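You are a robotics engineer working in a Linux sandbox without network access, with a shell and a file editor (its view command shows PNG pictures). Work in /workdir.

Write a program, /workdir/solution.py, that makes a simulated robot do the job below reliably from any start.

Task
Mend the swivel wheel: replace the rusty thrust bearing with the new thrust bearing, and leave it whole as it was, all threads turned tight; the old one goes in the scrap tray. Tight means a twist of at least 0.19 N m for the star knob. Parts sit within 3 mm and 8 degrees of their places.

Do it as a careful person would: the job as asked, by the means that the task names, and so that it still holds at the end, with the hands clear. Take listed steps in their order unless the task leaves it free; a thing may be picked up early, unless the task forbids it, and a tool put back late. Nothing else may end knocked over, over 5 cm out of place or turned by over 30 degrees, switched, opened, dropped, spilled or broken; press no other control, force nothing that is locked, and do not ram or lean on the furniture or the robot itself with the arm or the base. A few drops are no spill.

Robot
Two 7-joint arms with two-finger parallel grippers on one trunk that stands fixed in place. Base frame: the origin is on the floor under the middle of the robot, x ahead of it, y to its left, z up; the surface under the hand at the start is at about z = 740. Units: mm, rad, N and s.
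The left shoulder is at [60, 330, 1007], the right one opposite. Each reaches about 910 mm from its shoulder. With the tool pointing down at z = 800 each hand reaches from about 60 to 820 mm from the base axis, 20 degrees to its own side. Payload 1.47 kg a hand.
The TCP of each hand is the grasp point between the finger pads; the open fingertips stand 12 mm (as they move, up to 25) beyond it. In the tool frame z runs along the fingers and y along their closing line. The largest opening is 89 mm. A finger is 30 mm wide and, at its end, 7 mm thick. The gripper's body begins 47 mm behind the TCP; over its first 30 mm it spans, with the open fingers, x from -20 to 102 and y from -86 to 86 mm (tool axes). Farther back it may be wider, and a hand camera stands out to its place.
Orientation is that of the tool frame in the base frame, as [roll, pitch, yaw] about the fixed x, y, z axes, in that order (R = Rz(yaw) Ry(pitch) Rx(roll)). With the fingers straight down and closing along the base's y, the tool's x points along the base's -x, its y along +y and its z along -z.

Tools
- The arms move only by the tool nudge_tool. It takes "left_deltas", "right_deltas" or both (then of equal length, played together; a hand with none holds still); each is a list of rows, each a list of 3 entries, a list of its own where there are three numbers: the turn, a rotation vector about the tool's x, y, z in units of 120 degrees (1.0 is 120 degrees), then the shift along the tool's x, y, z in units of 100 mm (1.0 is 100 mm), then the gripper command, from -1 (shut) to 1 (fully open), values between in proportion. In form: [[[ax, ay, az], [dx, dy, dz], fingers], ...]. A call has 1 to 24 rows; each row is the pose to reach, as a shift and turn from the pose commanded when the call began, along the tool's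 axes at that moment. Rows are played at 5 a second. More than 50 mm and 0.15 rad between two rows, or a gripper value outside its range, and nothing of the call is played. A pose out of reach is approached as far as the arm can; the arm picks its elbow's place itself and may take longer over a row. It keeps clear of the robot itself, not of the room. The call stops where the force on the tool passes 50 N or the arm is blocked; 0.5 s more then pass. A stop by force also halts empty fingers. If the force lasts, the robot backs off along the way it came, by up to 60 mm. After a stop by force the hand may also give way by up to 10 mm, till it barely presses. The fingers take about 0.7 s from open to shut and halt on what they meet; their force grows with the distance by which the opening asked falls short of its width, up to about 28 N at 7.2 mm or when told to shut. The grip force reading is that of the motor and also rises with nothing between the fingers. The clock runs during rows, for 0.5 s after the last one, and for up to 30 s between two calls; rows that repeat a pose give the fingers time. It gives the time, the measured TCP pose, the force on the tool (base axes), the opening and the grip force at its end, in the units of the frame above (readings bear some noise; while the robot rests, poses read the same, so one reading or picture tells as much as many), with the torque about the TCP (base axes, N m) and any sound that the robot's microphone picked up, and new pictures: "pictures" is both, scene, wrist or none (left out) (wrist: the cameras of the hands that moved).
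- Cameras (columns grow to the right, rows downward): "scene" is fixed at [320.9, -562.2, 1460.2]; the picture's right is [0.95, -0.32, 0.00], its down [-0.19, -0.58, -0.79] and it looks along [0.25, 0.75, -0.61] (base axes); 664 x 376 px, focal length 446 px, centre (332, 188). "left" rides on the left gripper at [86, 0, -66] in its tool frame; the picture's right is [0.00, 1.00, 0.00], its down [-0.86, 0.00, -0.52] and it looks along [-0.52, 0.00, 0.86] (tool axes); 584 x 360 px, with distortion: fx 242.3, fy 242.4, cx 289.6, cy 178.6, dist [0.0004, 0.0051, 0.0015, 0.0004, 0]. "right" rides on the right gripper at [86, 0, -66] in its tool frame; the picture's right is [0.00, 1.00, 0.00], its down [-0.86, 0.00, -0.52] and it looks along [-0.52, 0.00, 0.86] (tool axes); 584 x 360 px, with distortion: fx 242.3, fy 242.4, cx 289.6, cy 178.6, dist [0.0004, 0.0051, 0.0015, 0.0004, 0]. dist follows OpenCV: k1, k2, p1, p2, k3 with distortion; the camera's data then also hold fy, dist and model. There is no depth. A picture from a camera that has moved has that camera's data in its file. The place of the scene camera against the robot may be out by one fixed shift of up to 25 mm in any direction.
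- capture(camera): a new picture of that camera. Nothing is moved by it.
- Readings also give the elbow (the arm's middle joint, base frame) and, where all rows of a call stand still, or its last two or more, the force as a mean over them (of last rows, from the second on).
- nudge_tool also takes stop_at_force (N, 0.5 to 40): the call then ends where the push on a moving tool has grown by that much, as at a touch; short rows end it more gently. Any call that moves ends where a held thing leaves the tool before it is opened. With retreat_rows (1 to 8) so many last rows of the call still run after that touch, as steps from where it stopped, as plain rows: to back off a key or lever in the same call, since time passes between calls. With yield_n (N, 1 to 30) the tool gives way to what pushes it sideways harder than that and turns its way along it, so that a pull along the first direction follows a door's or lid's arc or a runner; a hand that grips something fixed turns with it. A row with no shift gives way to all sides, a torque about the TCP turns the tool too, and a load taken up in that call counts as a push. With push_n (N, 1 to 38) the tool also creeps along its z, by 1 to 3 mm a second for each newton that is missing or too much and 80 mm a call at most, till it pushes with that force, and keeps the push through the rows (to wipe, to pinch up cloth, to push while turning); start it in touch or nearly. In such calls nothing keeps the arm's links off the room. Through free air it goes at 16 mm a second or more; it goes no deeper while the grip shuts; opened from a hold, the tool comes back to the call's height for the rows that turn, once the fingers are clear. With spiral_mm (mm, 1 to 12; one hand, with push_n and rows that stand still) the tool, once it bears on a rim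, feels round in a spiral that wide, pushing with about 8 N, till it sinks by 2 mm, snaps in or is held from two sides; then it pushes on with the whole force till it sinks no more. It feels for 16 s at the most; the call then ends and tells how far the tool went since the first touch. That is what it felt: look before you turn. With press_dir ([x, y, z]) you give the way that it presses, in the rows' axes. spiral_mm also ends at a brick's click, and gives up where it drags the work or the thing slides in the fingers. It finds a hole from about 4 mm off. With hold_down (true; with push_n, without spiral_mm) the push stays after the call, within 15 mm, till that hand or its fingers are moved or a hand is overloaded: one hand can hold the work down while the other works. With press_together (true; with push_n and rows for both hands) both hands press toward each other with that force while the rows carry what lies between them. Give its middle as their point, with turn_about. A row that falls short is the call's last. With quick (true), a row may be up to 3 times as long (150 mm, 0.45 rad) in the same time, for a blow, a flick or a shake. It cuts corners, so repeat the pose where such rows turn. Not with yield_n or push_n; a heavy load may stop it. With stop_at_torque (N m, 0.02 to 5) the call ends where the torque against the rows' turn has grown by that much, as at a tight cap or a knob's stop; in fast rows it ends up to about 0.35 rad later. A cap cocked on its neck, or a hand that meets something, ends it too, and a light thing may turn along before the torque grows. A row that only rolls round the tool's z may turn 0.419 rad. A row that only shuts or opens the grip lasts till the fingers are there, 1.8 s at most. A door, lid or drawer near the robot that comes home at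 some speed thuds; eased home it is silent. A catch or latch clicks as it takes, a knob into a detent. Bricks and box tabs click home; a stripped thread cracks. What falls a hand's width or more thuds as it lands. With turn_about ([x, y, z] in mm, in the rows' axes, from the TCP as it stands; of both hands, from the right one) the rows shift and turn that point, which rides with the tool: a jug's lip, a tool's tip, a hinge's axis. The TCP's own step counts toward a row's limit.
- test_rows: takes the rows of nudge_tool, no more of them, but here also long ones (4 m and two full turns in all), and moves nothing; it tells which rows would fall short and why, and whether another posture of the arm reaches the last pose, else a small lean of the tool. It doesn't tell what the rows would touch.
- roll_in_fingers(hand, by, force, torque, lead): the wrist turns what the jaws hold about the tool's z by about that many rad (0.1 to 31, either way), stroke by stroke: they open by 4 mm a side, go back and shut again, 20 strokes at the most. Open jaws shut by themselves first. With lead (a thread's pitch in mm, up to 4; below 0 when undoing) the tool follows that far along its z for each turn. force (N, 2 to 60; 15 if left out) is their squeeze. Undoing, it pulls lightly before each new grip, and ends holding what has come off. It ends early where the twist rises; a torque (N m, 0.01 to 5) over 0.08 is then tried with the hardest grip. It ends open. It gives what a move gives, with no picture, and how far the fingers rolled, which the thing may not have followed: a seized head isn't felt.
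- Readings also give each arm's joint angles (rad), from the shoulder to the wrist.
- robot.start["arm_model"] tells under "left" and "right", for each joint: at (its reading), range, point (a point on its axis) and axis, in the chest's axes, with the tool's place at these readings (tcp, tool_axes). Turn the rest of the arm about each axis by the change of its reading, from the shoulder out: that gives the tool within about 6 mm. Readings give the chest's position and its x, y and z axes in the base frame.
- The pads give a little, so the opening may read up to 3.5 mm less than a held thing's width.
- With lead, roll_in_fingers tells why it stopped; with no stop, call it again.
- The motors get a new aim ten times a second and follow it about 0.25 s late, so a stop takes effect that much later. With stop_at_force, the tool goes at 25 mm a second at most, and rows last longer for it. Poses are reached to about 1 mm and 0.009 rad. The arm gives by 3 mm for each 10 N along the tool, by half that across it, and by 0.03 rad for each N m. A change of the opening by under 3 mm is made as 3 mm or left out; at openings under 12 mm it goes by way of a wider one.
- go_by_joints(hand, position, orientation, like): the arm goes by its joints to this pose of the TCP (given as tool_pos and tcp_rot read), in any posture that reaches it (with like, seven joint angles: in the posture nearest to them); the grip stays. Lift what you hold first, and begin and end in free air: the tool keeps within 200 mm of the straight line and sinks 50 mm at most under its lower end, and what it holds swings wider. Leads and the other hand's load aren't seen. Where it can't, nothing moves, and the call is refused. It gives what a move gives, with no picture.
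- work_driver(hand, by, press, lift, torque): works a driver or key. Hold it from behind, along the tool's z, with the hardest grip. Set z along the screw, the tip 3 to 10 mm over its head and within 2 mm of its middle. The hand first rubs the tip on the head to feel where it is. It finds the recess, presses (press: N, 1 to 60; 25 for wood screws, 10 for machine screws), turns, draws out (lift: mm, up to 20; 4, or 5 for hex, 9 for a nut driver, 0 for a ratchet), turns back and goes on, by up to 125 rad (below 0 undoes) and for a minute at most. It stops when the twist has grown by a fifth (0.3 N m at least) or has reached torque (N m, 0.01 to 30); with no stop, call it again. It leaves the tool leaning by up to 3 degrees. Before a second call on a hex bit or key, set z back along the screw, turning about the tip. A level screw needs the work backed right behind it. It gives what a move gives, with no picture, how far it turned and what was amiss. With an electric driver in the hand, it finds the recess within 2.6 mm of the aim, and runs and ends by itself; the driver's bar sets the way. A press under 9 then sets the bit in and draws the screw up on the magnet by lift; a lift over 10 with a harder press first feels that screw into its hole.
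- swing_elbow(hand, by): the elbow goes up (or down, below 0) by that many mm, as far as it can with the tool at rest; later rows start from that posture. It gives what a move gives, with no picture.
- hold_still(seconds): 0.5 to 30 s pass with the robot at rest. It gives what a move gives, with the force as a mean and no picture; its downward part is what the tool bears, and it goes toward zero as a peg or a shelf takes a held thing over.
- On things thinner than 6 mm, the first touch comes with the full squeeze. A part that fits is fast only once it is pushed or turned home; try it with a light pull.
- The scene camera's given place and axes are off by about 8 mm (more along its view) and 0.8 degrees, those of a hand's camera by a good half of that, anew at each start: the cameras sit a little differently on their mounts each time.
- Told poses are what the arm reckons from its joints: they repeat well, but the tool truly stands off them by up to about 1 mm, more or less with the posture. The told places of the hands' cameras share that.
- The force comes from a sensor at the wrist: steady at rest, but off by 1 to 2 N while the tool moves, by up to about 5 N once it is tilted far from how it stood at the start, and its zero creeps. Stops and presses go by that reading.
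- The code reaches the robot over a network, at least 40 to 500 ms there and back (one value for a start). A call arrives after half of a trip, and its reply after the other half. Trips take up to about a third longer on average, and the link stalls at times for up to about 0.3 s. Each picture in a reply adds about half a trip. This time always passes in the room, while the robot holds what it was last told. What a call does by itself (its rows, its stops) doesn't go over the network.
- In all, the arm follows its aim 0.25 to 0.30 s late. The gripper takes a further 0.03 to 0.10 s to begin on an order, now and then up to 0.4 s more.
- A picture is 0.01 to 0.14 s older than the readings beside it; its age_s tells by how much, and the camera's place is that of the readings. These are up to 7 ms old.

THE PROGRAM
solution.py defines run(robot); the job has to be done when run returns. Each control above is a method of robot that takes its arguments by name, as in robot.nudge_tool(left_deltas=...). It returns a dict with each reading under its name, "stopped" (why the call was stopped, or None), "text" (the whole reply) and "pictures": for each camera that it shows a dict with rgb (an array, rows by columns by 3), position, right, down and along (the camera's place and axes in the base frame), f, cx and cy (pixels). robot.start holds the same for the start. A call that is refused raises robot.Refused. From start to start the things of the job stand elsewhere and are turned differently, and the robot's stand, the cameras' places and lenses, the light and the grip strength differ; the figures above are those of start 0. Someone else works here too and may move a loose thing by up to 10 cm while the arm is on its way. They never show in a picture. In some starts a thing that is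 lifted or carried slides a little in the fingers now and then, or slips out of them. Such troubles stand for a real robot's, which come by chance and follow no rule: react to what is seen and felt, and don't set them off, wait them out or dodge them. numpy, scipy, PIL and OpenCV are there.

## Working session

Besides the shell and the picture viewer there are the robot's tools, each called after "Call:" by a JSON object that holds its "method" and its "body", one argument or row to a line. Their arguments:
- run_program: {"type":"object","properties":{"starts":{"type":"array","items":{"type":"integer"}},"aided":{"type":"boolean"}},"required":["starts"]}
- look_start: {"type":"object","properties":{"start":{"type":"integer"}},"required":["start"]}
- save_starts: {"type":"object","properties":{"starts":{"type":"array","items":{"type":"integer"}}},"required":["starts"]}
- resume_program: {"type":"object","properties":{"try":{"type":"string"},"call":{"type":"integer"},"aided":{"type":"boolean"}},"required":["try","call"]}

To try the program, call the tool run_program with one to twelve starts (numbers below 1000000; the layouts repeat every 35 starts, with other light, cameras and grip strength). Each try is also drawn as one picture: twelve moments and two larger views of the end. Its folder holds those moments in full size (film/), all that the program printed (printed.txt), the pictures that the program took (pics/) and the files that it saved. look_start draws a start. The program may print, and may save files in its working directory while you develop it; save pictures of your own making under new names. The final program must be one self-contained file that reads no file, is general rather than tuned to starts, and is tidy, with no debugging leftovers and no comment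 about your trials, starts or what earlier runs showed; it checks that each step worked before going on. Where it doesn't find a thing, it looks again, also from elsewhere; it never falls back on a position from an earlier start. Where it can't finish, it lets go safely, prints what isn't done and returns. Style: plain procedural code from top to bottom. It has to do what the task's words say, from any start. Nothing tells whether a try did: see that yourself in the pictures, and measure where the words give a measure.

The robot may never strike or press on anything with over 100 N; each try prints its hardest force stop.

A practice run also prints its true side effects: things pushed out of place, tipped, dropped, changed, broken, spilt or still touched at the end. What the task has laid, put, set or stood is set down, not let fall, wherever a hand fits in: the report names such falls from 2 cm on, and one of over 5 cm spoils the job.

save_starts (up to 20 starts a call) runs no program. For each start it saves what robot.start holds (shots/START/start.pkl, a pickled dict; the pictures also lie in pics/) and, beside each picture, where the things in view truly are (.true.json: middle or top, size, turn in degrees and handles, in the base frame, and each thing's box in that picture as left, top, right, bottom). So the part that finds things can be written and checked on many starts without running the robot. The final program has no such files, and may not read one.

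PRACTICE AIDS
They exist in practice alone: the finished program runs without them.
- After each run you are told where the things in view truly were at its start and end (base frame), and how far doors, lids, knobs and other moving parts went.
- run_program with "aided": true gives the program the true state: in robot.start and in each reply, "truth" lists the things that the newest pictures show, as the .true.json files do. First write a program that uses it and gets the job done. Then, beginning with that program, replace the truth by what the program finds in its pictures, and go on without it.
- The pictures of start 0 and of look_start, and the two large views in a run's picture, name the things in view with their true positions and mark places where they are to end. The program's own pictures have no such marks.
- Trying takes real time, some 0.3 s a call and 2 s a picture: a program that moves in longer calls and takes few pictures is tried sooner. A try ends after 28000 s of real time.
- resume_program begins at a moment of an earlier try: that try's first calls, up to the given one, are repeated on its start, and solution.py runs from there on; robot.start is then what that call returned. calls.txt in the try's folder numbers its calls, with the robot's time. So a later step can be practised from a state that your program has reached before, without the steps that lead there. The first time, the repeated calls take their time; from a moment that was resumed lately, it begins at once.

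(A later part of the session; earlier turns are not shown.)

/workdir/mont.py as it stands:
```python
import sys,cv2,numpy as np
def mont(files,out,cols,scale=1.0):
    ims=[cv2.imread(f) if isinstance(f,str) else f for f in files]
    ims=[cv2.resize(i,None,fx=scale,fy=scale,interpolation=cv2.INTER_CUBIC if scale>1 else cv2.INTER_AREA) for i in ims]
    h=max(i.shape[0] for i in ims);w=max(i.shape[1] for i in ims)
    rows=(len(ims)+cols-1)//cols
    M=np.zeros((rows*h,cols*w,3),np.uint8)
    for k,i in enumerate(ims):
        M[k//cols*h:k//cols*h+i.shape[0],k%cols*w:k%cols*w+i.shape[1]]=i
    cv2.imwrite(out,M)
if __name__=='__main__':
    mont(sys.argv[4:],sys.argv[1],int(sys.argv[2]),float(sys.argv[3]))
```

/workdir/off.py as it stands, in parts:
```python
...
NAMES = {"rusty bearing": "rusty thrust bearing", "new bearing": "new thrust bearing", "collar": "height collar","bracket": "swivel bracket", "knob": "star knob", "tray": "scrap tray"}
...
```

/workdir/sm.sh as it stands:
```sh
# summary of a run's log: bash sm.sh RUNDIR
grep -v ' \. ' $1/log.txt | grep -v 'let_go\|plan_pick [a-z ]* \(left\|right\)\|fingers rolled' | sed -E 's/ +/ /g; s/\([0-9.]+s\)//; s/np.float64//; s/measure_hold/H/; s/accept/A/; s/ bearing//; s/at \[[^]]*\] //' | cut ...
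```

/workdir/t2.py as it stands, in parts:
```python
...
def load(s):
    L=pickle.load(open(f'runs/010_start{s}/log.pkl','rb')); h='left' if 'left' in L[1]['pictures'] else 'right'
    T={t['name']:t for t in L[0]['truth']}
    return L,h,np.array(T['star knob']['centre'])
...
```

Call:
{"method": "run_program", "body": {
  "starts": [53,88,93,141,143,148,150,153,159,162,169,174],
  "aided": true
}}

```text
start 53: the program ran to its end; ended at 922 s after 415 calls; force stops 0; side effects: none; picture: runs/020_start53/film.png
truly, at the start (base frame, mm): new thrust bearing middle [502.0, -12.0, 758.0], turned 142.0 degrees; swivel bracket middle [575.0, 15.0, 898.0], turned -90.0 degrees; height collar middle [575.0, 0.0, 925.0], turned -90.0 degrees; star knob middle [575.0, 0.0, 945.0], turned -90.0 degrees; rusty thrust bearing middle [575.0, 0.0, 871.0], turned -90.0 degrees; scrap top [575.0, -225.0, 756.0], turned -90.0 degrees; swivel wheel fork middle [575.0, -32.0, 848.0], turned -90.0 degrees; swivel wheel kit board middle [615.0, 0.0, 800.0], turned -90.0 degrees
truly, at the end (base frame, mm): new thrust bearing middle [575.0, 0.0, 871.0], turned 123.0 degrees; swivel bracket middle [574.0, 15.0, 898.0], turned -90.0 degrees; rusty thrust bearing middle [576.0, -222.0, 762.0], turned 46.0 degrees; scrap top [575.0, -225.0, 756.0], turned -90.0 degrees
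Trying again: the new bearing slipped out of the fingers.
Trying again: the collar slipped out of the fingers.
Stopped: the collar isn't to be seen. Not done: collar to the stem, knob to the stem, tightening the knob.

start 88: the program ran to its end; ended at 839 s after 264 calls; force stops 0; side effects: none; picture: runs/020_start88/film.png
truly, at the start (base frame, mm): new thrust bearing middle [502.0, -12.0, 758.0], turned 142.0 degrees; swivel bracket middle [575.0, 15.0, 898.0], turned -90.0 degrees; height collar middle [575.0, 0.0, 925.0], turned -90.0 degrees; star knob middle [575.0, 0.0, 945.0], turned -90.0 degrees; rusty thrust bearing middle [575.0, 0.0, 871.0], turned -90.0 degrees; scrap top [575.0, -225.0, 756.0], turned -90.0 degrees; swivel wheel fork middle [575.0, -32.0, 848.0], turned -90.0 degrees; scrap tray middle [575.0, -225.0, 766.0], turned -90.0 degrees
truly, at the end (base frame, mm): new thrust bearing middle [575.0, 0.0, 871.0], turned 119.0 degrees; swivel bracket middle [575.0, 14.0, 898.0], turned -89.0 degrees; height collar middle [575.0, 0.0, 925.0], turned -105.0 degrees; star knob middle [575.0, 0.0, 945.0], turned 61.0 degrees; rusty thrust bearing middle [582.0, -224.0, 762.0], turned 135.0 degrees; scrap top [575.0, -225.0, 756.0], turned -90.0 degrees
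Trying again: the collar slipped out of the fingers.
Trying again: the new bearing slipped out of the fingers.
The new bearing is in, the knob is tight, and the rusty bearing is in the tray.

start 93: the program ran to its end; ended at 802 s after 303 calls; force stops 0; side effects: ca worn was dropped, not set down; picture: runs/020_start93/film.png
truly, at the start (base frame, mm): new thrust bearing middle [497.0, -70.0, 758.0], turned -39.0 degrees; swivel bracket middle [575.0, -35.0, 898.0], turned -90.0 degrees; height collar middle [575.0, -50.0, 925.0], turned -90.0 degrees; star knob middle [575.0, -50.0, 945.0], turned -90.0 degrees; rusty thrust bearing middle [575.0, -50.0, 871.0], turned -90.0 degrees; scrap top [575.0, -275.0, 756.0], turned -90.0 degrees; swivel wheel fork middle [575.0, -82.0, 848.0], turned -90.0 degrees
truly, at the end (base frame, mm): new thrust bearing middle [575.0, -50.0, 871.0], turned -90.0 degrees; swivel bracket middle [575.0, -36.0, 898.0], turned -89.0 degrees; height collar middle [575.0, -50.0, 925.0], turned 101.0 degrees; star knob middle [575.0, -50.0, 945.0], turned -85.0 degrees; rusty thrust bearing middle [603.0, -319.0, 762.0], turned -126.0 degrees; scrap top [576.0, -290.0, 756.0], turned -96.0 degrees
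Trying again: the collar slipped out of the fingers.
Trying again: the rusty bearing slipped out of the fingers.
Trying again: the fingers met something on the way to the rusty bearing.
The new bearing is in, the knob is tight, and the rusty bearing is in the tray.

start 141: the program crashed; ended at 494 s after 187 calls; force stops 0; side effects: ca worn was dropped, not set down; picture: runs/020_start141/film.png
truly, at the start (base frame, mm): new thrust bearing middle [505.0, 0.0, 758.0], turned -109.0 degrees; swivel bracket middle [575.0, 15.0, 898.0], turned -90.0 degrees; height collar middle [575.0, 0.0, 925.0], turned -90.0 degrees; star knob middle [575.0, 0.0, 945.0], turned -90.0 degrees; rusty thrust bearing middle [575.0, 0.0, 871.0], turned -90.0 degrees; scrap top [575.0, -225.0, 756.0], turned -90.0 degrees; swivel wheel fork middle [575.0, -32.0, 848.0], turned -90.0 degrees; scrap tray middle [575.0, -225.0, 766.0], turned -90.0 degrees
truly, at the end (base frame, mm): new thrust bearing middle [505.0, 0.0, 758.0], turned -109.0 degrees; swivel bracket middle [389.0, 100.0, 761.0], turned -90.0 degrees; height collar middle [391.0, -100.0, 746.0], turned -90.0 degrees; star knob middle [389.0, 0.0, 753.0], turned 58.0 degrees; rusty thrust bearing middle [655.0, -98.0, 758.0], turned 131.0 degrees; scrap top [575.0, -225.0, 756.0], turned -90.0 degrees; swivel wheel fork middle [575.0, -32.0, 848.0], turned -90.0 degrees; swivel wheel kit board middle [615.0, 0.0, 800.0], turned -90.0 degrees; scrap tray middle [575.0, -225.0, 766.0], turned -90.0 degrees; swivel wheel leaflet middle [897.0, 55.0, 873.0], turned -86.0 degrees
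Trying again: the rusty bearing slipped out of the fingers.
Traceback (most recent call last):
  File "solution.py", line 1531, in run
    _run0(robot)
    ~~~~~^^^^^^^
  File "solution.py", line 1490, in run
    _run(_Proxy(robot))
    ~~~~^^^^^^^^^^^^^^^
  File "solution.py", line 1354, in run
    transfer(*steps[0])
    ~~~~~~~~^^^^^^^^^^^
  File "solution.py", line 1439, in outer
    r = inner(*a, **k)
  File "solution.py", line 1282, in transfer
    pick(name, goal)
    ~~~~^^^^^^^^^^^^
  File "solution.py", line 1439, in outer
    r = inner(*a, **k)
  File "solution.py", line 1103, in pick
    hand, stance, opening, width, hold = plan_pick(name, goal)
                                         ~~~~~~~~~^^^^^^^^^^^^
  File "solution.py", line 1439, in outer
    r = inner(*a, **k)
  File "solution.py", line 1029, in plan_pick
    return next((option for option in options if goal == "table" or plan_put(option[0], name, *option[3:], goal)), options[0])
  File "solution.py", line 1029, in <genexpr>
    return next((option for option in options if goal == "table" or plan_put(option[0], name, *option[3:], goal)), options[0])
                                                                    ~~~~~~~~^^^^^^^^^^^^^^^^^^^^^^^^^^^^^^^^^^^^
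  File "solution.py", line 1059, in plan_put
    spots = [job["places"]["tray"][1] + 4 * UP] if goal == "tray" else free_spots(hand)
             ~~~~~~~~~~~~~^^^^^^^^
KeyError: 'tray'

start 143: the program ran to its end; ended at 743 s after 223 calls; force stops 0; side effects: none; picture: runs/020_start143/film.png
truly, at the start (base frame, mm): new thrust bearing middle [575.0, 171.0, 758.0], turned -127.0 degrees; swivel bracket middle [575.0, 115.0, 898.0], turned -90.0 degrees; height collar middle [575.0, 100.0, 925.0], turned -90.0 degrees; star knob middle [575.0, 100.0, 945.0], turned -90.0 degrees; rusty thrust bearing middle [575.0, 100.0, 871.0], turned -90.0 degrees; scrap top [575.0, -125.0, 756.0], turned -90.0 degrees; swivel wheel fork middle [575.0, 68.0, 848.0], turned -90.0 degrees; scrap tray middle [575.0, -125.0, 766.0], turned -90.0 degrees
truly, at the end (base frame, mm): new thrust bearing middle [575.0, 100.0, 871.0], turned -129.0 degrees; swivel bracket middle [575.0, 114.0, 898.0], turned -92.0 degrees; star knob middle [575.0, 100.0, 945.0], turned 134.0 degrees; rusty thrust bearing middle [573.0, -126.0, 762.0], turned -135.0 degrees; scrap top [575.0, -125.0, 756.0], turned -90.0 degrees
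Trying again: the bracket slipped out of the fingers.
Trying again: the collar slipped out of the fingers.
The new bearing is in, the knob is tight, and the rusty bearing is in the tray.

start 148: the program ran to its end; ended at 955 s after 308 calls; force stops 0; side effects: none; picture: runs/020_start148/film.png
truly, at the start (base frame, mm): new thrust bearing middle [604.0, 54.0, 758.0], turned 40.0 degrees; swivel bracket middle [675.0, 65.0, 898.0], turned -90.0 degrees; height collar middle [675.0, 50.0, 925.0], turned -90.0 degrees; star knob middle [675.0, 50.0, 945.0], turned -90.0 degrees; rusty thrust bearing middle [675.0, 50.0, 871.0], turned -90.0 degrees; scrap top [675.0, -175.0, 756.0], turned -90.0 degrees
truly, at the end (base frame, mm): new thrust bearing middle [675.0, 50.0, 871.0], turned 56.0 degrees; swivel bracket middle [676.0, 64.0, 898.0], turned -94.0 degrees; height collar middle [675.0, 50.0, 925.0], turned -89.0 degrees; star knob middle [675.0, 50.0, 945.0], turned -177.0 degrees; rusty thrust bearing middle [675.0, -172.0, 762.0], turned -165.0 degrees; scrap top [675.0, -175.0, 756.0], turned -90.0 degrees
Trying again: the collar slipped out of the fingers.
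Trying again: the bracket slipped out of the fingers.
The new bearing is in, the knob is tight, and the rusty bearing is in the tray.

start 150: the program ran to its end; ended at 866 s after 307 calls; force stops 0; side effects: none; picture: runs/020_start150/film.png
truly, at the start (base frame, mm): new thrust bearing middle [571.0, 19.0, 758.0], turned 95.0 degrees; swivel bracket middle [575.0, -35.0, 898.0], turned -90.0 degrees; height collar middle [575.0, -50.0, 925.0], turned -90.0 degrees; star knob middle [575.0, -50.0, 945.0], turned -90.0 degrees; rusty thrust bearing middle [575.0, -50.0, 871.0], turned -90.0 degrees; scrap top [575.0, -275.0, 756.0], turned -90.0 degrees; swivel wheel fork middle [575.0, -82.0, 848.0], turned -90.0 degrees
truly, at the end (base frame, mm): new thrust bearing middle [575.0, -50.0, 871.0], turned 96.0 degrees; swivel bracket middle [575.0, -36.0, 898.0], turned -89.0 degrees; height collar middle [575.0, -50.0, 925.0], turned -90.0 degrees; star knob middle [575.0, -50.0, 945.0], turned -76.0 degrees; rusty thrust bearing middle [578.0, -277.0, 762.0], turned -59.0 degrees; scrap top [575.0, -275.0, 756.0], turned -90.0 degrees
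Trying again: the collar slipped out of the fingers.
Trying again: the bracket slipped out of the fingers.
Trying again: the knob slipped out of the fingers.
The new bearing is in, the knob is tight, and the rusty bearing is in the tray.

start 153: the program ran to its end; ended at 803 s after 273 calls; force stops 0; side effects: none; picture: runs/020_start153/film.png
truly, at the start (base frame, mm): new thrust bearing middle [500.0, -62.0, 758.0], turned -32.0 degrees; swivel bracket middle [575.0, 15.0, 898.0], turned -90.0 degrees; height collar middle [575.0, 0.0, 925.0], turned -90.0 degrees; star knob middle [575.0, 0.0, 945.0], turned -90.0 degrees; rusty thrust bearing middle [575.0, 0.0, 871.0], turned -90.0 degrees; scrap top [575.0, -225.0, 756.0], turned -90.0 degrees; swivel wheel fork middle [575.0, -32.0, 848.0], turned -90.0 degrees; scrap tray middle [575.0, -225.0, 766.0], turned -90.0 degrees
truly, at the end (base frame, mm): new thrust bearing middle [575.0, 0.0, 871.0], turned -51.0 degrees; swivel bracket middle [575.0, 14.0, 898.0], turned -89.0 degrees; height collar middle [522.0, 7.0, 758.0], turned -92.0 degrees; star knob middle [575.0, 0.0, 945.0], turned -117.0 degrees; rusty thrust bearing middle [579.0, -224.0, 762.0], turned 135.0 degrees; scrap top [575.0, -225.0, 756.0], turned -90.0 degrees
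Trying again: the collar slipped out of the fingers.
Trying again: the collar slipped out of the fingers.
Trying again: there is no room to take the collar.
Trying again: there is no room to take the collar.
The new bearing is in, the knob is tight, and the rusty bearing is in the tray.

start 159: the program ran to its end; ended at 733 s after 234 calls; force stops 0; side effects: none; picture: runs/020_start159/film.png
truly, at the start (base frame, mm): new thrust bearing middle [557.0, 68.0, 758.0], turned 32.0 degrees; swivel bracket middle [575.0, 15.0, 898.0], turned -90.0 degrees; height collar middle [575.0, 0.0, 925.0], turned -90.0 degrees; star knob middle [575.0, 0.0, 945.0], turned -90.0 degrees; rusty thrust bearing middle [575.0, 0.0, 871.0], turned -90.0 degrees; scrap top [575.0, -225.0, 756.0], turned -90.0 degrees; swivel wheel fork middle [575.0, -32.0, 848.0], turned -90.0 degrees
truly, at the end (base frame, mm): new thrust bearing middle [575.0, 0.0, 871.0], turned 24.0 degrees; swivel bracket middle [575.0, 15.0, 898.0], turned -88.0 degrees; height collar middle [575.0, 0.0, 925.0], turned -87.0 degrees; star knob middle [575.0, 0.0, 945.0], turned -118.0 degrees; rusty thrust bearing middle [578.0, -228.0, 762.0], turned -60.0 degrees; scrap top [575.0, -225.0, 756.0], turned -90.0 degrees
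Trying again: the collar slipped out of the fingers.
Trying again: the bracket slipped out of the fingers.
The new bearing is in, the knob is tight, and the rusty bearing is in the tray.

start 162: the program ran to its end; ended at 836 s after 375 calls; force stops 0; side effects: none; picture: runs/020_start162/film.png
truly, at the start (base frame, mm): new thrust bearing middle [583.0, 113.0, 758.0], turned 152.0 degrees; swivel bracket middle [675.0, 165.0, 898.0], turned -90.0 degrees; height collar middle [675.0, 150.0, 925.0], turned -90.0 degrees; star knob middle [675.0, 150.0, 945.0], turned -90.0 degrees; rusty thrust bearing middle [675.0, 150.0, 871.0], turned -90.0 degrees; scrap top [675.0, -75.0, 756.0], turned -90.0 degrees
truly, at the end (base frame, mm): new thrust bearing middle [619.0, 130.0, 758.0], turned -18.0 degrees; swivel bracket middle [431.0, 220.0, 761.0], turned -90.0 degrees; height collar middle [490.0, 40.0, 746.0], turned -94.0 degrees; star knob middle [490.0, 141.0, 753.0], turned 48.0 degrees; rusty thrust bearing middle [672.0, -78.0, 762.0], turned -105.0 degrees; scrap top [675.0, -75.0, 756.0], turned -90.0 degrees
Trying again: the new bearing slipped out of the fingers.
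Trying again: the new bearing slipped out of the fingers.
Trying again: there is no room to take the new bearing.
Trying again: there is no room to take the new bearing.
Trying again: there is no room to take the new bearing.
Trying again: there is no room to take the new bearing.
Trying again: there is no room to take the new bearing.
Trying again: there is no room to take the new bearing.
Trying again: there is no room to take the new bearing.
Trying again: there is no room to take the new bearing.
Trying again: there is no room to take the new bearing.
Trying again: there is no room to take the new bearing.
Trying again: there is no room to take the new bearing.
Trying again: there is no room to take the new bearing.
Stopped: the new bearing couldn't be brought to the stem. Not done: new bearing to the stem, bracket to the stem, collar to the stem, knob to the stem, tightening the knob.

start 169: the program ran to its end; ended at 770 s after 264 calls; force stops 0; side effects: none; picture: runs/020_start169/film.png
truly, at the start (base frame, mm): new thrust bearing middle [606.0, 25.0, 758.0], turned 175.0 degrees; swivel bracket middle [575.0, -35.0, 898.0], turned -90.0 degrees; height collar middle [575.0, -50.0, 925.0], turned -90.0 degrees; star knob middle [575.0, -50.0, 945.0], turned -90.0 degrees; rusty thrust bearing middle [575.0, -50.0, 871.0], turned -90.0 degrees; scrap top [575.0, -275.0, 756.0], turned -90.0 degrees; swivel wheel fork middle [575.0, -82.0, 848.0], turned -90.0 degrees
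truly, at the end (base frame, mm): new thrust bearing middle [575.0, -50.0, 871.0], turned -149.0 degrees; swivel bracket middle [575.0, -36.0, 898.0], turned -90.0 degrees; height collar middle [576.0, -50.0, 925.0], turned -85.0 degrees; star knob middle [575.0, -50.0, 945.0], turned -123.0 degrees; rusty thrust bearing middle [578.0, -272.0, 762.0], turned -180.0 degrees; scrap top [575.0, -275.0, 756.0], turned -90.0 degrees
Trying again: the collar slipped out of the fingers.
Trying again: the new bearing slipped out of the fingers.
The new bearing is in, the knob is tight, and the rusty bearing is in the tray.

start 174: the program ran to its end; ended at 1103 s after 418 calls; force stops 0; side effects: none; picture: runs/020_start174/film.png
truly, at the start (base frame, mm): new thrust bearing middle [614.0, 175.0, 758.0], turned 106.0 degrees; swivel bracket middle [575.0, 115.0, 898.0], turned -90.0 degrees; height collar middle [575.0, 100.0, 925.0], turned -90.0 degrees; star knob middle [575.0, 100.0, 945.0], turned -90.0 degrees; rusty thrust bearing middle [575.0, 100.0, 871.0], turned -90.0 degrees; scrap top [575.0, -125.0, 756.0], turned -90.0 degrees; swivel wheel fork middle [575.0, 68.0, 848.0], turned -90.0 degrees
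truly, at the end (base frame, mm): new thrust bearing middle [575.0, 100.0, 871.0], turned 113.0 degrees; swivel bracket middle [575.0, 114.0, 898.0], turned -90.0 degrees; height collar middle [575.0, 100.0, 925.0], turned -103.0 degrees; star knob middle [575.0, 100.0, 945.0], turned -47.0 degrees; rusty thrust bearing middle [573.0, -127.0, 762.0], turned -90.0 degrees; scrap top [575.0, -125.0, 756.0], turned -90.0 degrees
Trying again: the knob slipped out of the fingers.
Trying again: the fingers missed the new bearing.
Trying again: the knob slipped out of the fingers.
Trying again: the arm doesn't reach that far.
the arm doesn't reach that far
Trying again: the arm doesn't reach that far.
The new bearing is in, the knob is tight, and the rusty bearing is in the tray.
```

```bash
cd /workdir; bash sm.sh runs/020_start153 170 | tail -70
```

```text
130 410.7 = note new tilt 0 ERR [0.7 0.7 1.4] ttilt 0 [0.66] 
135 419.9 = H new [0.47, 0.68, 0.69] mid [11.8 -0.1 20. ] up 0.30 tilt 1 ERR [-2.1 -0.1 1.8] ttilt 0 
135 419.9 put ('new', 'stem')
142 427.2 = H new [0.62, 0.56, 0.55] mid [11.7 -0. 19.8] up 0.30 tilt 0 ERR [-1.5 0.6 2.4] ttilt 0 
149 438.7 = H new [0.36, 0.44, 0.69] mid [10.6 -0. 20.8] up 0.42 tilt 6 ERR [ 0.5 -0.2 1.3] ttilt 7 
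151 440.9 = H new [0.69, 0.7, 0.73] mid [10.7 0.1 21. ] up 0.42 tilt 0 ERR [0.5 0.9 1.4] ttilt 1 
157 454.9 = note new tilt 0 ERR [ 0.1 -0.2 1. ] ttilt 1 [] 
160 459.5 = note new tilt 0 ERR [ 0.1 -0.6 1.7] ttilt 0 [0.53, 0.53, 0.57] 
160 459.5 = A new True x1 share 0.53 col 0.58 
160 459.5 transfer ('bracket', 'stem')
160 459.5 pick ('bracket', 'stem')
165 466.5 = note bracket tilt 0 ERR [1.7 0.1 0.1] ttilt 0 [0.93] 
170 475.9 = H bracket [0.78, 0.8, 0.81] mid [ 0.1 0.2 12.2] up 0.00 tilt 0 ERR [ 2. 0.4 -0.3] ttilt 0 
170 475.9 put ('bracket', 'stem')
175 482.6 = H bracket [0.8, 0.81, 0.82] mid [ 0.2 0.2 12.2] up 0.00 tilt 1 ERR [1.3 0.2 0.4] ttilt 1 
181 496.3 = note bracket tilt 0 ERR [ 1.4 0.4 -0.1] ttilt 0 [] 
184 501.3 = note bracket tilt 0 ERR [0.4 0. 1.5] ttilt 0 [0.81, 0.8, 0.9] 
184 501.3 = A bracket True x1 share 0.81 col 0.61 
184 501.3 transfer ('collar', 'stem')
184 501.3 pick ('collar', 'stem')
188 509.0 = note collar tilt 0 ERR [ 0.4 -0.3 1.5] ttilt 0 [0.78] 
193 518.1 = H collar [0.59, 0.56, 0.58] mid [ 0.6 0. 21.8] up -0.00 tilt 0 ERR [0.1 0.5 0.9] ttilt 0 
193 518.1 put ('collar', 'stem')
194 520.5 INJECTED DROP collar 1
195 522.0 TEXT right joints allow a turn about the tool's z of: [5.585, -0.873] | heard: thud
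196 523.1 !! put the collar slipped out of the fingers
196 523.1 back_off 
198 526.1 find ('collar',)
200 528.3 = A collar False x1 share 0.45 col 0.15 tilt 0 ERR [ 52.9 -6.6 168.6] ttilt 0 
205 535.0 = note collar tilt 0 ERR [ 0.5 -0. 1.2] ttilt 0 [0.45, 0.23, 0.19, 0.65] 
205 535.0 = A collar True x1 share 0.65 col 0.51 
207 538.9 = note collar tilt 0 ERR [ 0.4 -0.5 1.6] ttilt 0 [0.76] 
207 538.9 = A collar True x2 share 0.76 col 0.47 
207 538.9 pick ('collar', 'stem')
207 538.9 !! plan_pick there is no room to take the collar
207 538.9 !! plan_pick there is no room to take the collar
207 538.9 !! pick there is no room to take the collar
207 538.9 back_off 
209 543.4 find ('collar',)
212 547.0 = A collar False x1 share 0.41 col 0.13 tilt 0 ERR [ 52.8 -6.8 168.6] ttilt 0 
217 555.7 = note collar tilt 0 ERR [0.2 0.3 1.3] ttilt 0 [0.41, 0.44, 0.42, 0.81] 
217 555.7 = A collar True x1 share 0.81 col 0.48 
223 568.3 = note collar tilt 0 ERR [-1.4 0.7 2.6] ttilt 0 [0.85] 
223 568.3 = A collar True x2 share 0.85 col 0.53 
223 568.3 pick ('collar', 'stem')
223 568.3 !! plan_pick there is no room to take the collar
223 568.3 !! plan_pick there is no room to take the collar
223 568.3 !! pick there is no room to take the collar
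223 568.3 back_off 
225 572.5 find ('collar',)
228 577.0 = note collar tilt 0 ERR [ 52. -6.4 168.7] ttilt 0 [0.47, 0.4, 0.49] 
228 577.0 = A collar True x1 share 0.47 col 0.49 
228 577.0 transfer ('knob', 'stem')
228 577.0 pick ('knob', 'stem')
231 582.4 = note knob tilt 0 ERR [-2.6 0.2 0.3] ttilt 0 [0.78] 
236 592.2 = H knob [0.7, 0.86, 0.85] mid [-0.2 -0.1 14.6] up 0.00 tilt 0 ERR [-3.1 0. -0.3] ttilt 0 
236 592.2 put ('knob', 'stem')
242 603.4 = H knob [0.71, 0.9, 0.9] mid [-0.1 -0. 14.4] up 0.00 tilt 0 ERR [ 2.6 -0. -0.2] ttilt 1 
245 608.7 start_thread 
254 625.8 = start_thread True 
254 625.8 = note knob tilt 0 ERR [-1.1 1.1 -0.7] ttilt 0 [] 
257 630.3 = note knob tilt 0 ERR [-1.7 0.8 1.2] ttilt 0 [0.17, 0.23, 0.83] 
257 630.3 = A knob True x1 share 0.83 col 0.82 
257 630.3 tighten 
257 630.3 transfer ('knob', 'stem')
265 788.0 feels_tight 
270 795.9 = feels_tight True 
272 798.5 = note knob tilt 0 ERR [0.2 1. 1.5] ttilt 0 [0.73, 0.75, 0.75] 
272 798.5 = A knob True x1 share 0.73 col 0.82 
272 798.5 withdraw 
```

```bash
cd /workdir && bash sm.sh runs/020_start141 170 | tail -40; cat t22.py; cat off.py
```

```text
159 453.8 = A rusty False x1 share 0.31 col 0.32 tilt 90 ERR [-125.5 -173. 14.8] ttilt 0 
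161 457.5 = A rusty False x1 share 0.39 col 0.00 tilt 90 ERR [-29.2 -62. 14.8] ttilt 0 
164 461.4 = A rusty False x1 share 0.28 col 0.00 tilt 90 ERR [-62.5 59.5 127.8] ttilt 0 
167 464.8 = A rusty False x1 share 0.21 col 0.00 tilt 0 ERR [-76.3 93.6 114.1] ttilt 0 
179 480.6 = A rusty False x1 share 0.31 col 0.00 tilt 90 ERR [-15.6 -81.7 14.8] ttilt 0 
181 483.4 = A rusty False x1 share 0.37 col 0.19 tilt 90 ERR [-131.6 -82.4 14.8] ttilt 0 
185 489.9 = note rusty tilt 0 ERR [ 0.4 -0.5 1. ] ttilt 0 [0.2, 0.31, 0.37, 0.89] 
185 489.9 = A rusty True x1 share 0.89 col 0.66 
187 494.0 = note rusty tilt 0 ERR [ 0.1 -0.2 0.6] ttilt 0 [0.85] 
187 494.0 = A rusty True x2 share 0.85 col 0.66 
187 494.0 pick ('rusty', 'tray')
187 494.0 Traceback (most recent call last):
 File "solution.py", line 1490, in run
 _run(_Proxy(robot))
 ~~~~^^^^^^^^^^^^^^^
 File "solution.py", line 1354, in run
 transfer(*steps[0])
 ~~~~~~~~^^^^^^^^^^^
 File "solution.py", line 1439, in outer
 r = inner(*a, **k)
 File "solution.py", line 1282, in transfer
 pick(name, goal)
 ~~~~^^^^^^^^^^^^
 File "solution.py", line 1439, in outer
 r = inner(*a, **k)
 File "solution.py", line 1103, in pick
 hand, stance, opening, width, hold = plan_pick(name, goal)
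 ~~~~~~~~~^^^^^^^^^^^^
 File "solution.py", line 1439, in outer
 r = inner(*a, **k)
 File "solution.py", line 1029, in plan_pick
 return next((option for option in options if goal == "table" or plan_put(option[0], name, *option[3:], goal)), options[0])
 File "solution.py", line 1029, in <genexpr>
 return next((option for option in options if goal == "table" or plan_put(option[0], name, *option[3:], goal)), options[0])
 ~~~~~~~~^^^^^^^^^^^^^^^^^^^^^^^^^^^^^^^^^^^^
 File "solution.py", line 1059, in plan_put
 spots = [job["places"]["tray"][1] + 4 * UP] if goal == "tray" else free_spots(hand)
 ~~~~~~~~~~~~~^^^^^^^^
KeyError: 'tray'

"""draw what see_loose finds: t22.py run:call:name ..."""
from off import *
import sys
ims=[]
sk=M.seek; S=[]
def seek(*a): r=sk(*a); S.append(round(r[1],2)); return r
M.seek=seek
for a in sys.argv[1:]:
    run,call,n=a.split(':'); run=run.replace('/','_start')
    R=recs(run); i=[i for i,r in enumerate(R) if r['f']!='measure_hold' and r['args'][0].startswith(n) and r['pic'][0]==int(call)][0]; r=R[i]
    vs=[viewof([q for q in R[:i] if q['f']=='see_loose'][-1])] if r.get('nviews')==2 else []
    v=viewof(r); n=r['args'][0]; t=r['truth'].get(NAMES[n]); S.clear()
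    ok=getattr(M,r['f'])(vs+[v] if r['f']=='see_loose' else v,*r['args'])
    p=M.job['places'].get(n) if ok else truepose(r,n)
    px=M.project(v,M.placed(M.THINGS[n]['middle'],p)); x0,y0=np.clip(px-70,0,[584-140,360-140]).astype(int)
    im=(255*(v['rgb'][y0:y0+140,x0:x0+140,::-1]/255)**0.6).astype(np.uint8); im=cv2.resize(im,None,fx=2.2,fy=2.2,interpolation=cv2.INTER_CUBIC)
    for u,w in M.visible_edges(v,M.THINGS[n],p)[1]: cv2.circle(im,(int((u-x0+.5)*2.2),int((w-y0+.5)*2.2)),1,(0,255,0),-1)
    cv2.putText(im,f"{a} {ok}",(3,14),0,0.45,(255,255,255)); ims.append(im)
    print(a,ok,S,centre(n,p),'tilt',round(np.degrees(np.arccos(np.clip(p[0][2,2],-1,1)))),t and (t['centre'],t['tilt']),'dist',round(np.linalg.norm(v['camera'][1]-p[1])))
while len(ims)%4: ims.append(np.zeros_like(ims[0]))
cv2.imwrite('v/a.png',np.vstack([np.hstack(ims[i:i+4]) for i in range(0,len(ims),4)]))
"""offline helpers for rec.pkl"""
import main as M, pickle, json, numpy as np, cv2, glob
from mont import mont
np.set_printoptions(precision=1,suppress=True,linewidth=200)
NAMES = {"rusty bearing": "rusty thrust bearing", "new bearing": "new thrust bearing", "collar": "height collar","bracket": "swivel bracket", "knob": "star knob", "tray": "scrap tray"}
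def rundir(r): return sorted(glob.glob(f'runs/{r}*'))[0]
def recs(r): 
    R=pickle.load(open(rundir(r)+'/rec.pkl','rb'))
    for x in R: x['dir']=rundir(r)
    return R
def loadpic(d,n,cam):
    calls=[int(l.split()[0]) for l in open(d+'/log.txt') if "'pictures': 'wrist'" in l]
    files=sorted((f[:-4] for f in glob.glob(d+'/pics/*.png') if 'scene' not in f and '/000_' not in f),key=lambda f:int(f.split('/')[-1].split('_')[0]))
    f=files[calls.index(n)]
    c=json.load(open(f+'.json')); c['rgb']=cv2.imread(f+'.png')[...,::-1].copy(); return c
def restore(rec):
    import copy
    M.job.clear(); M.job.update({'missed stances':[],**copy.deepcopy(rec['job'])})
    pic=loadpic(rec['dir'],*rec['pic'])
    M.job['now']['pictures']={rec['pic'][1]:pic}
    return pic
def viewof(rec,mask_held=True):
    pic=restore(rec); j=M.job
    v=M.make_view(pic,M.chained(M.tool_pose(),j['mounts'][j['hand']]))
    v=M.masked(v,M.gripper_hulls(float(M.reading('grip_width')))[5:],M.tool_pose())
    if j['held'] and mask_held: v=M.masked(v,M.THINGS[j['held']]['hulls'],M.chained(M.tool_pose(),j['hold']))
    return v
def centre(name,pose):
    c=M.placed(M.THINGS[name]['corners'],pose); return (c.min(0)+c.max(0))/2
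def truepose(rec,name,rot=np.eye(3)):
    t=rec['truth'].get(NAMES[name])
    if not t: return None
    return rot,np.array(t['centre'])-centre(name,(rot,np.zeros(3)))
def draw(view,items,size=420,pad=18,gamma=0.7,text=''):
    px=[M.visible_edges(view,m,p)[1] for m,p,*_ in items]
    a=np.vstack(px); H,W=view['free'].shape
    x0,y0=np.clip(a.min(0)-pad,0,[W-20,H-20]).astype(int); x1,y1=np.clip(a.max(0)+pad,[x0+10,y0+10],[W,H]).astype(int)
    k=size/max(x1-x0,y1-y0)
    im=(255*(view['rgb'][y0:y1,x0:x1,::-1]/255)**gamma).astype(np.uint8)
    im=cv2.resize(im,None,fx=k,fy=k,interpolation=cv2.INTER_CUBIC)
    for p,it,col in zip(px,items,[(0,255,0),(0,0,255),(255,0,0)]):
        if len(it)>2 and not it[2]: continue
        for u,v in p: cv2.circle(im,(int((u-x0+.5)*k),int((v-y0+.5)*k)),1,col,-1)
    cv2.putText(im,text,(3,14),0,0.45,(255,255,255))
    return im
```

```bash
cd /workdir && grep -n "INJECTED" runs/020_start141/log.txt; bash sm.sh runs/020_start141 170 | awk '$1>100 && $1<160' | head -50
```

```text
284:151  442.1       INJECTED DROP rusty bearing 1
101 357.2 = H rusty [0.31, 0.68, 0.61, 0.63] mid [10.4 -0. 23.1] up 0.59 tilt 34 ERR [-0. -0.5 0.9] ttilt 34 
103 359.4 = H rusty [0.67, 0.67, 0.69] mid [10.4 -0. 23.1] up 0.59 tilt 34 ERR [ 0.4 -1.1 0.3] ttilt 34 
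103 359.4 = note tray tilt 0 ERR [ 0.2 -0.4 1.3] ttilt 0 [0.57] 
103 359.4 = A tray True x1 share 0.57 col 0.35 
105 363.1 = H rusty [0.59, 0.57, 0.62] mid [10.4 0. 23.2] up 0.59 tilt 34 ERR [-0.4 -1. 0.7] ttilt 34 
105 363.1 = note tray tilt 0 ERR [-0.1 -0.9 -0.7] ttilt 0 [0.67] 
105 363.1 = A tray True x2 share 0.67 col 0.45 
107 367.1 = H rusty [0.68, 0.68, 0.68] mid [10.3 0. 23. ] up 0.59 tilt 0 ERR [ 0.3 -0.8 1.3] ttilt 0 
107 367.1 = A tray False x1 share 0.27 col 0.70 tilt 0 ERR [ 4.8 -5.7 1.2] ttilt 0 
107 367.1 find ('tray',)
109 370.2 = H rusty [0.27, 0.65, 0.61, 0.64] mid [10.3 0.1 23.3] up 0.59 tilt 34 ERR [ 0.2 -0.4 0.1] ttilt 34 
111 372.4 = H rusty [0.67, 0.65, 0.68] mid [10.3 0. 23.2] up 0.59 tilt 34 ERR [-0.7 -0.4 0.7] ttilt 34 
111 372.4 = note tray tilt 0 ERR [ 3.4 -0.5 0.6] ttilt 0 [0.35] 
111 372.4 = A tray True x1 share 0.35 col 0.58 
113 376.5 = H rusty [0.69, 0.64, 0.64] mid [10.3 0. 23.3] up 0.59 tilt 34 ERR [-0. -0.5 0.6] ttilt 34 
113 376.5 = note tray tilt 0 ERR [ 0.5 0.9 -2.2] ttilt 0 [0.59, 0.65] 
113 376.5 = A tray True x2 share 0.59 col 0.71 
115 382.2 = H rusty [0.67, 0.67, 0.69] mid [10.2 0.1 23.1] up 0.59 tilt 0 ERR [-0. -1. 0.4] ttilt 0 
115 382.2 = A tray False x1 share 0.23 col 0.72 tilt 0 ERR [ 2.8 -4.8 1. ] ttilt 0 
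115 382.2 find ('tray',)
117 385.1 = H rusty [0.23, 0.68, 0.65, 0.64] mid [10.2 0.1 23.4] up 0.59 tilt 34 ERR [-0.3 -0.2 0.5] ttilt 34 
119 387.4 = H rusty [0.66, 0.65, 0.67] mid [10.2 0.1 23.3] up 0.59 tilt 34 ERR [-0.6 -0.4 0.4] ttilt 34 
119 387.4 = note tray tilt 0 ERR [1.3 1.6 1.4] ttilt 0 [0.52] 
119 387.4 = A tray True x1 share 0.52 col 0.61 
121 391.6 = H rusty [0.6, 0.59, 0.59] mid [10.2 0.1 23.3] up 0.59 tilt 34 ERR [ 0.2 -1.4 0.8] ttilt 34 
121 391.6 = note tray tilt 3 ERR [-0.3 2.1 -2.5] ttilt 0 [0.5, 0.67] 
121 391.6 = A tray True x2 share 0.67 col 0.48 
123 395.6 = H rusty [0.75, 0.73, 0.75] mid [10.1 0. 23.2] up 0.59 tilt 0 ERR [ 0.3 -1.2 1.2] ttilt 1 
123 395.6 = A tray False x1 share 0.31 col 0.55 tilt 0 ERR [ 4.5 -0.5 1. ] ttilt 0 
123 395.6 find ('tray',)
125 398.6 = H rusty [0.31, 0.67, 0.65, 0.61] mid [10.1 0.1 23.5] up 0.59 tilt 34 ERR [ 0. -1.6 0.7] ttilt 34 
127 400.8 = H rusty [0.7, 0.68, 0.69] mid [10.1 0.1 23.4] up 0.59 tilt 34 ERR [-0.4 -1.5 0. ] ttilt 34 
127 400.8 = note tray tilt 0 ERR [0.2 4.8 2. ] ttilt 0 [0.45] 
127 400.8 = A tray True x1 share 0.45 col 0.33 
129 404.5 = H rusty [0.58, 0.59, 0.62] mid [10.1 0. 23.5] up 0.60 tilt 34 ERR [-0.2 -0.3 -0.2] ttilt 34 
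129 404.5 = note tray tilt 0 ERR [-0.1 -1. -0.8] ttilt 0 [0.67] 
129 404.5 = A tray True x2 share 0.67 col 0.44 
131 408.6 = H rusty [0.69, 0.68, 0.7] mid [10. 0.1 23.3] up 0.60 tilt 0 ERR [ 0.3 -0.3 0.4] ttilt 0 
131 408.6 = A tray False x1 share 0.25 col 0.72 tilt 0 ERR [ 2.4 -4.6 0.9] ttilt 0 
131 408.6 find ('tray',)
133 411.5 = H rusty [0.25, 0.65, 0.61, 0.65] mid [10. 0.1 23.5] up 0.60 tilt 34 ERR [-1. 0. 0.] ttilt 34 
135 413.9 = H rusty [0.67, 0.68, 0.69] mid [10. 0.1 23.5] up 0.60 tilt 34 ERR [-0.8 -0.1 1. ] ttilt 34 
135 413.9 = note tray tilt 0 ERR [1.3 1.8 1.1] ttilt 0 [0.52] 
135 413.9 = A tray True x1 share 0.52 col 0.61 
137 418.0 = H rusty [0.68, 0.68, 0.68] mid [10.1 0.1 23.5] up 0.60 tilt 34 ERR [ 0.7 -0.4 0.7] ttilt 34 
137 418.0 = note tray tilt 0 ERR [ 0.6 1. -1.9] ttilt 0 [0.56, 0.63] 
137 418.0 = A tray True x2 share 0.56 col 0.73 
139 423.6 = H rusty [0.68, 0.69, 0.69] mid [10. 0.1 23.4] up 0.60 tilt 0 ERR [-0.3 -0.7 0.8] ttilt 0 
139 423.6 = A tray False x1 share 0.40 col 0.78 tilt 0 ERR [-0.7 0. -1. ] ttilt 0 
139 423.6 find ('tray',)
```

```bash
cd /workdir && python3 t22.py 020/153:228:collar 020/153:212:collar 020/153:200:collar 020/153:217:collar
```

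```text
020/153:228:collar True [0.47, 0.4, 0.49] [574.    0.6 926.7] tilt 0 ([522.0, 7.0, 758.0], 0) dist 202
020/153:212:collar False [0.41, 0.44, 0.42] [522.   7. 758.] tilt 0 ([522.0, 7.0, 758.0], 0) dist 352
020/153:200:collar False [0.45, 0.23, 0.19] [522.   7. 758.] tilt 0 ([522.0, 7.0, 758.0], 0) dist 349
020/153:217:collar True [0.81] [522.2   7.3 759.3] tilt 0 ([522.0, 7.0, 758.0], 0) dist 181
```

View /workdir/v/a.png

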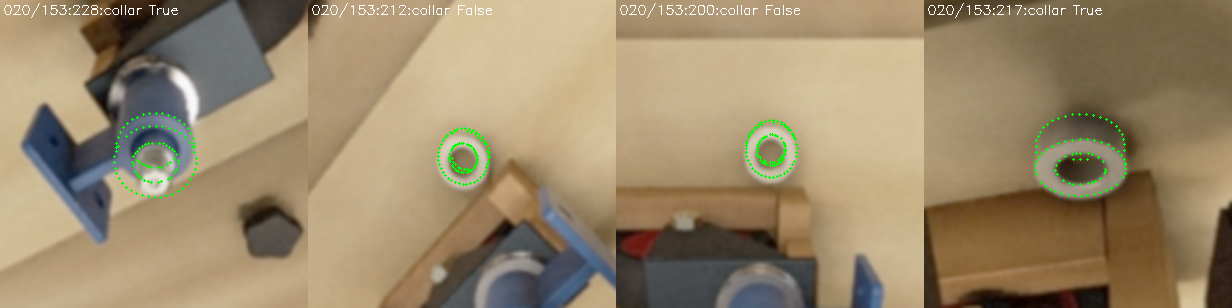

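```bash
cd /workdir && for f in runs/01[89]_* runs/020_*; do grep -H "accept" $f/log.txt | grep -v "x2" > /dev/null; done; python3 - <<'E'
from off import *
import glob,re
rows=[]
for d in sorted(glob.glob('runs/01[89]_*')+glob.glob('runs/020_*')):
    run=d.split('/')[1]
    R=pickle.load(open(d+'/rec.pkl','rb'))
    for r in R:
        if r['f']=='see_on_stem':
            n=r['args'][0]; t=r['truth'].get(NAMES[n]); st=r['job']['stack'][1]
            on=t is not None and np.linalg.norm((np.array(t['centre'])-st)[:2]-([0,14.5] if n=='bracket' else 0))<12 and t['centre'][2]>860
            rows.append((run,r['pic'][0],n,on,t is None))
import collections
print(collections.Counter((n,on,un) for _,_,n,on,un in rows))
pickle.dump(rows,open('onstem.pkl','wb'))
E
bash sm.sh runs/020_start53 170 | grep -n "INJ" ; grep -n "INJECTED DROP collar" -A6 runs/020_start53/log.txt | cut -c1-220; grep -n "slipped" -B6 runs/019_start127/log.txt | cut -c1-200 | tail -30
```

```text
Counter({('collar', True, False): 76, ('bracket', True, False): 71, ('knob', True, False): 64, ('rusty bearing', True, False): 35, ('new bearing', True, False): 33, ('new bearing', np.False_, False): 12, ('knob', np.False_, False): 10, ('collar', np.False_, False): 6, ('collar', False, True): 4, ('rusty bearing', np.False_, False): 3})
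68:129 412.8 INJECTED DROP new 1
98:198 531.8 INJECTED DROP collar 1
320:198  531.8     INJECTED DROP collar 1
321-199  533.3     . r  4  [575.3 -0.0 983.2 y360 l0.00] w 36.7 F [-0.1  0.3  0.3] q [ 0.   0.6  0.8  1.3 -0.4  1.4] Tz 0.01  
322-199  533.3       TEXT right joints allow a turn about the tool's z of: [5.76, -0.873] | heard: thud
323-200  534.5     . r  1  [575.3 -0.0 983.2 y360 l0.00] w 0.0 F [-0.1  0.4  0.3] q [ 0.   0.6  0.8  1.3 -0.4  1.4] Tz 0.01  
324-200  534.5       TEXT right joints allow a turn about the tool's z of: [5.76, -0.873] | heard: thud
325-200  534.5     !! put the collar slipped out of the fingers
326-200  534.5   back_off 
157- 98  375.7     . l  18 {'stop_at_force': 10} [671.2 144.6 985.5 y225 l-0.79] w 38.4 F [ 0.6 -0.2 -0.6] q [ 0.5  0.4  0.   1.6 -0.9  1.1] Tz 0.06  
158- 99  376.7     . l  1 {'pictures': 'wrist'} [671.2 144.7 985.4 y225 l-0.79] w 38.4 F [ 0.7 -0.3 -0.5] q [ 0.5  0.4  0.   1.6 -0.9  1.1] Tz 0.07  
159- 99  376.7     = measure_hold rusty bearing [0.65, 0.63, 0.79] mid [-14.3  -0.1  22.8] up -0.79 at [675.5 149.  959.2] tilt 0 ERR [ 0.5 -1.  -0.8] ttilt 0 (0.1s)
160- 99  376.7   put ('rusty bearing', 'tray')
161-100  378.7     . l  2  [672.0 106.3 987.5 y223 l-0.78] w 38.4 F [ 1.  -0.4 -0.4] q [ 0.5  0.5  0.   1.5 -0.9  1.1] Tz 0.10  
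162-101  381.4     . l  9  [670.6 -78.2 830.8 y210 l-0.79] w 0.0 F [ 0.6 -0.6  0.5] q [ 0.7  1.   0.   1.1 -1.   1. ] Tz 0.09 STOP stopped in row 9 (left hand): the held thing left the tool; the comma
163:101  381.4     !! put the rusty bearing slipped out of the fingers
--
221-131  439.2     = note new bearing at [584.3 112.6 758.6] tilt 0 ERR [ 1.3 -0.4  0.6] ttilt 0 [0.61] (0.0s)
222-131  439.2     = plan_pick new bearing left [589.0 113.8 782.7 y15 l0.30] w 39.0 () (0.6s)
223-132  441.1     . l  1  [589.1 113.4 822.2 y15 l0.30] w 56.8 F [0.3 0.  0. ] q [-0.3  0.6  0.8  2.  -1.   0.7] Tz 0.00  
224-133  443.9     . l  10 {'stop_at_force': 7} [589.0 113.8 783.2 y15 l0.31] w 56.8 F [0.4 0.1 0.2] q [-0.3  0.6  0.7  2.  -1.1  0.7] Tz 0.00  
225-134  445.7     . l  1  [589.0 113.7 783.4 y15 l0.31] w 38.8 F [0.4 0.6 0.3] q [-0.3  0.6  0.7  2.  -1.1  0.7] Tz -0.01  
226-135  448.1     . l  9 {'stop_at_force': 10} [589.4 114.2 821.6 y15 l0.30] w 0.0 F [0.1 0.4 0.1] q [-0.3  0.6  0.8  2.  -1.   0.7] Tz -0.02 STOP stopped in row 9 (left hand): the held thing left th
227:135  448.1     !! pick the new bearing slipped out of the fingers
```

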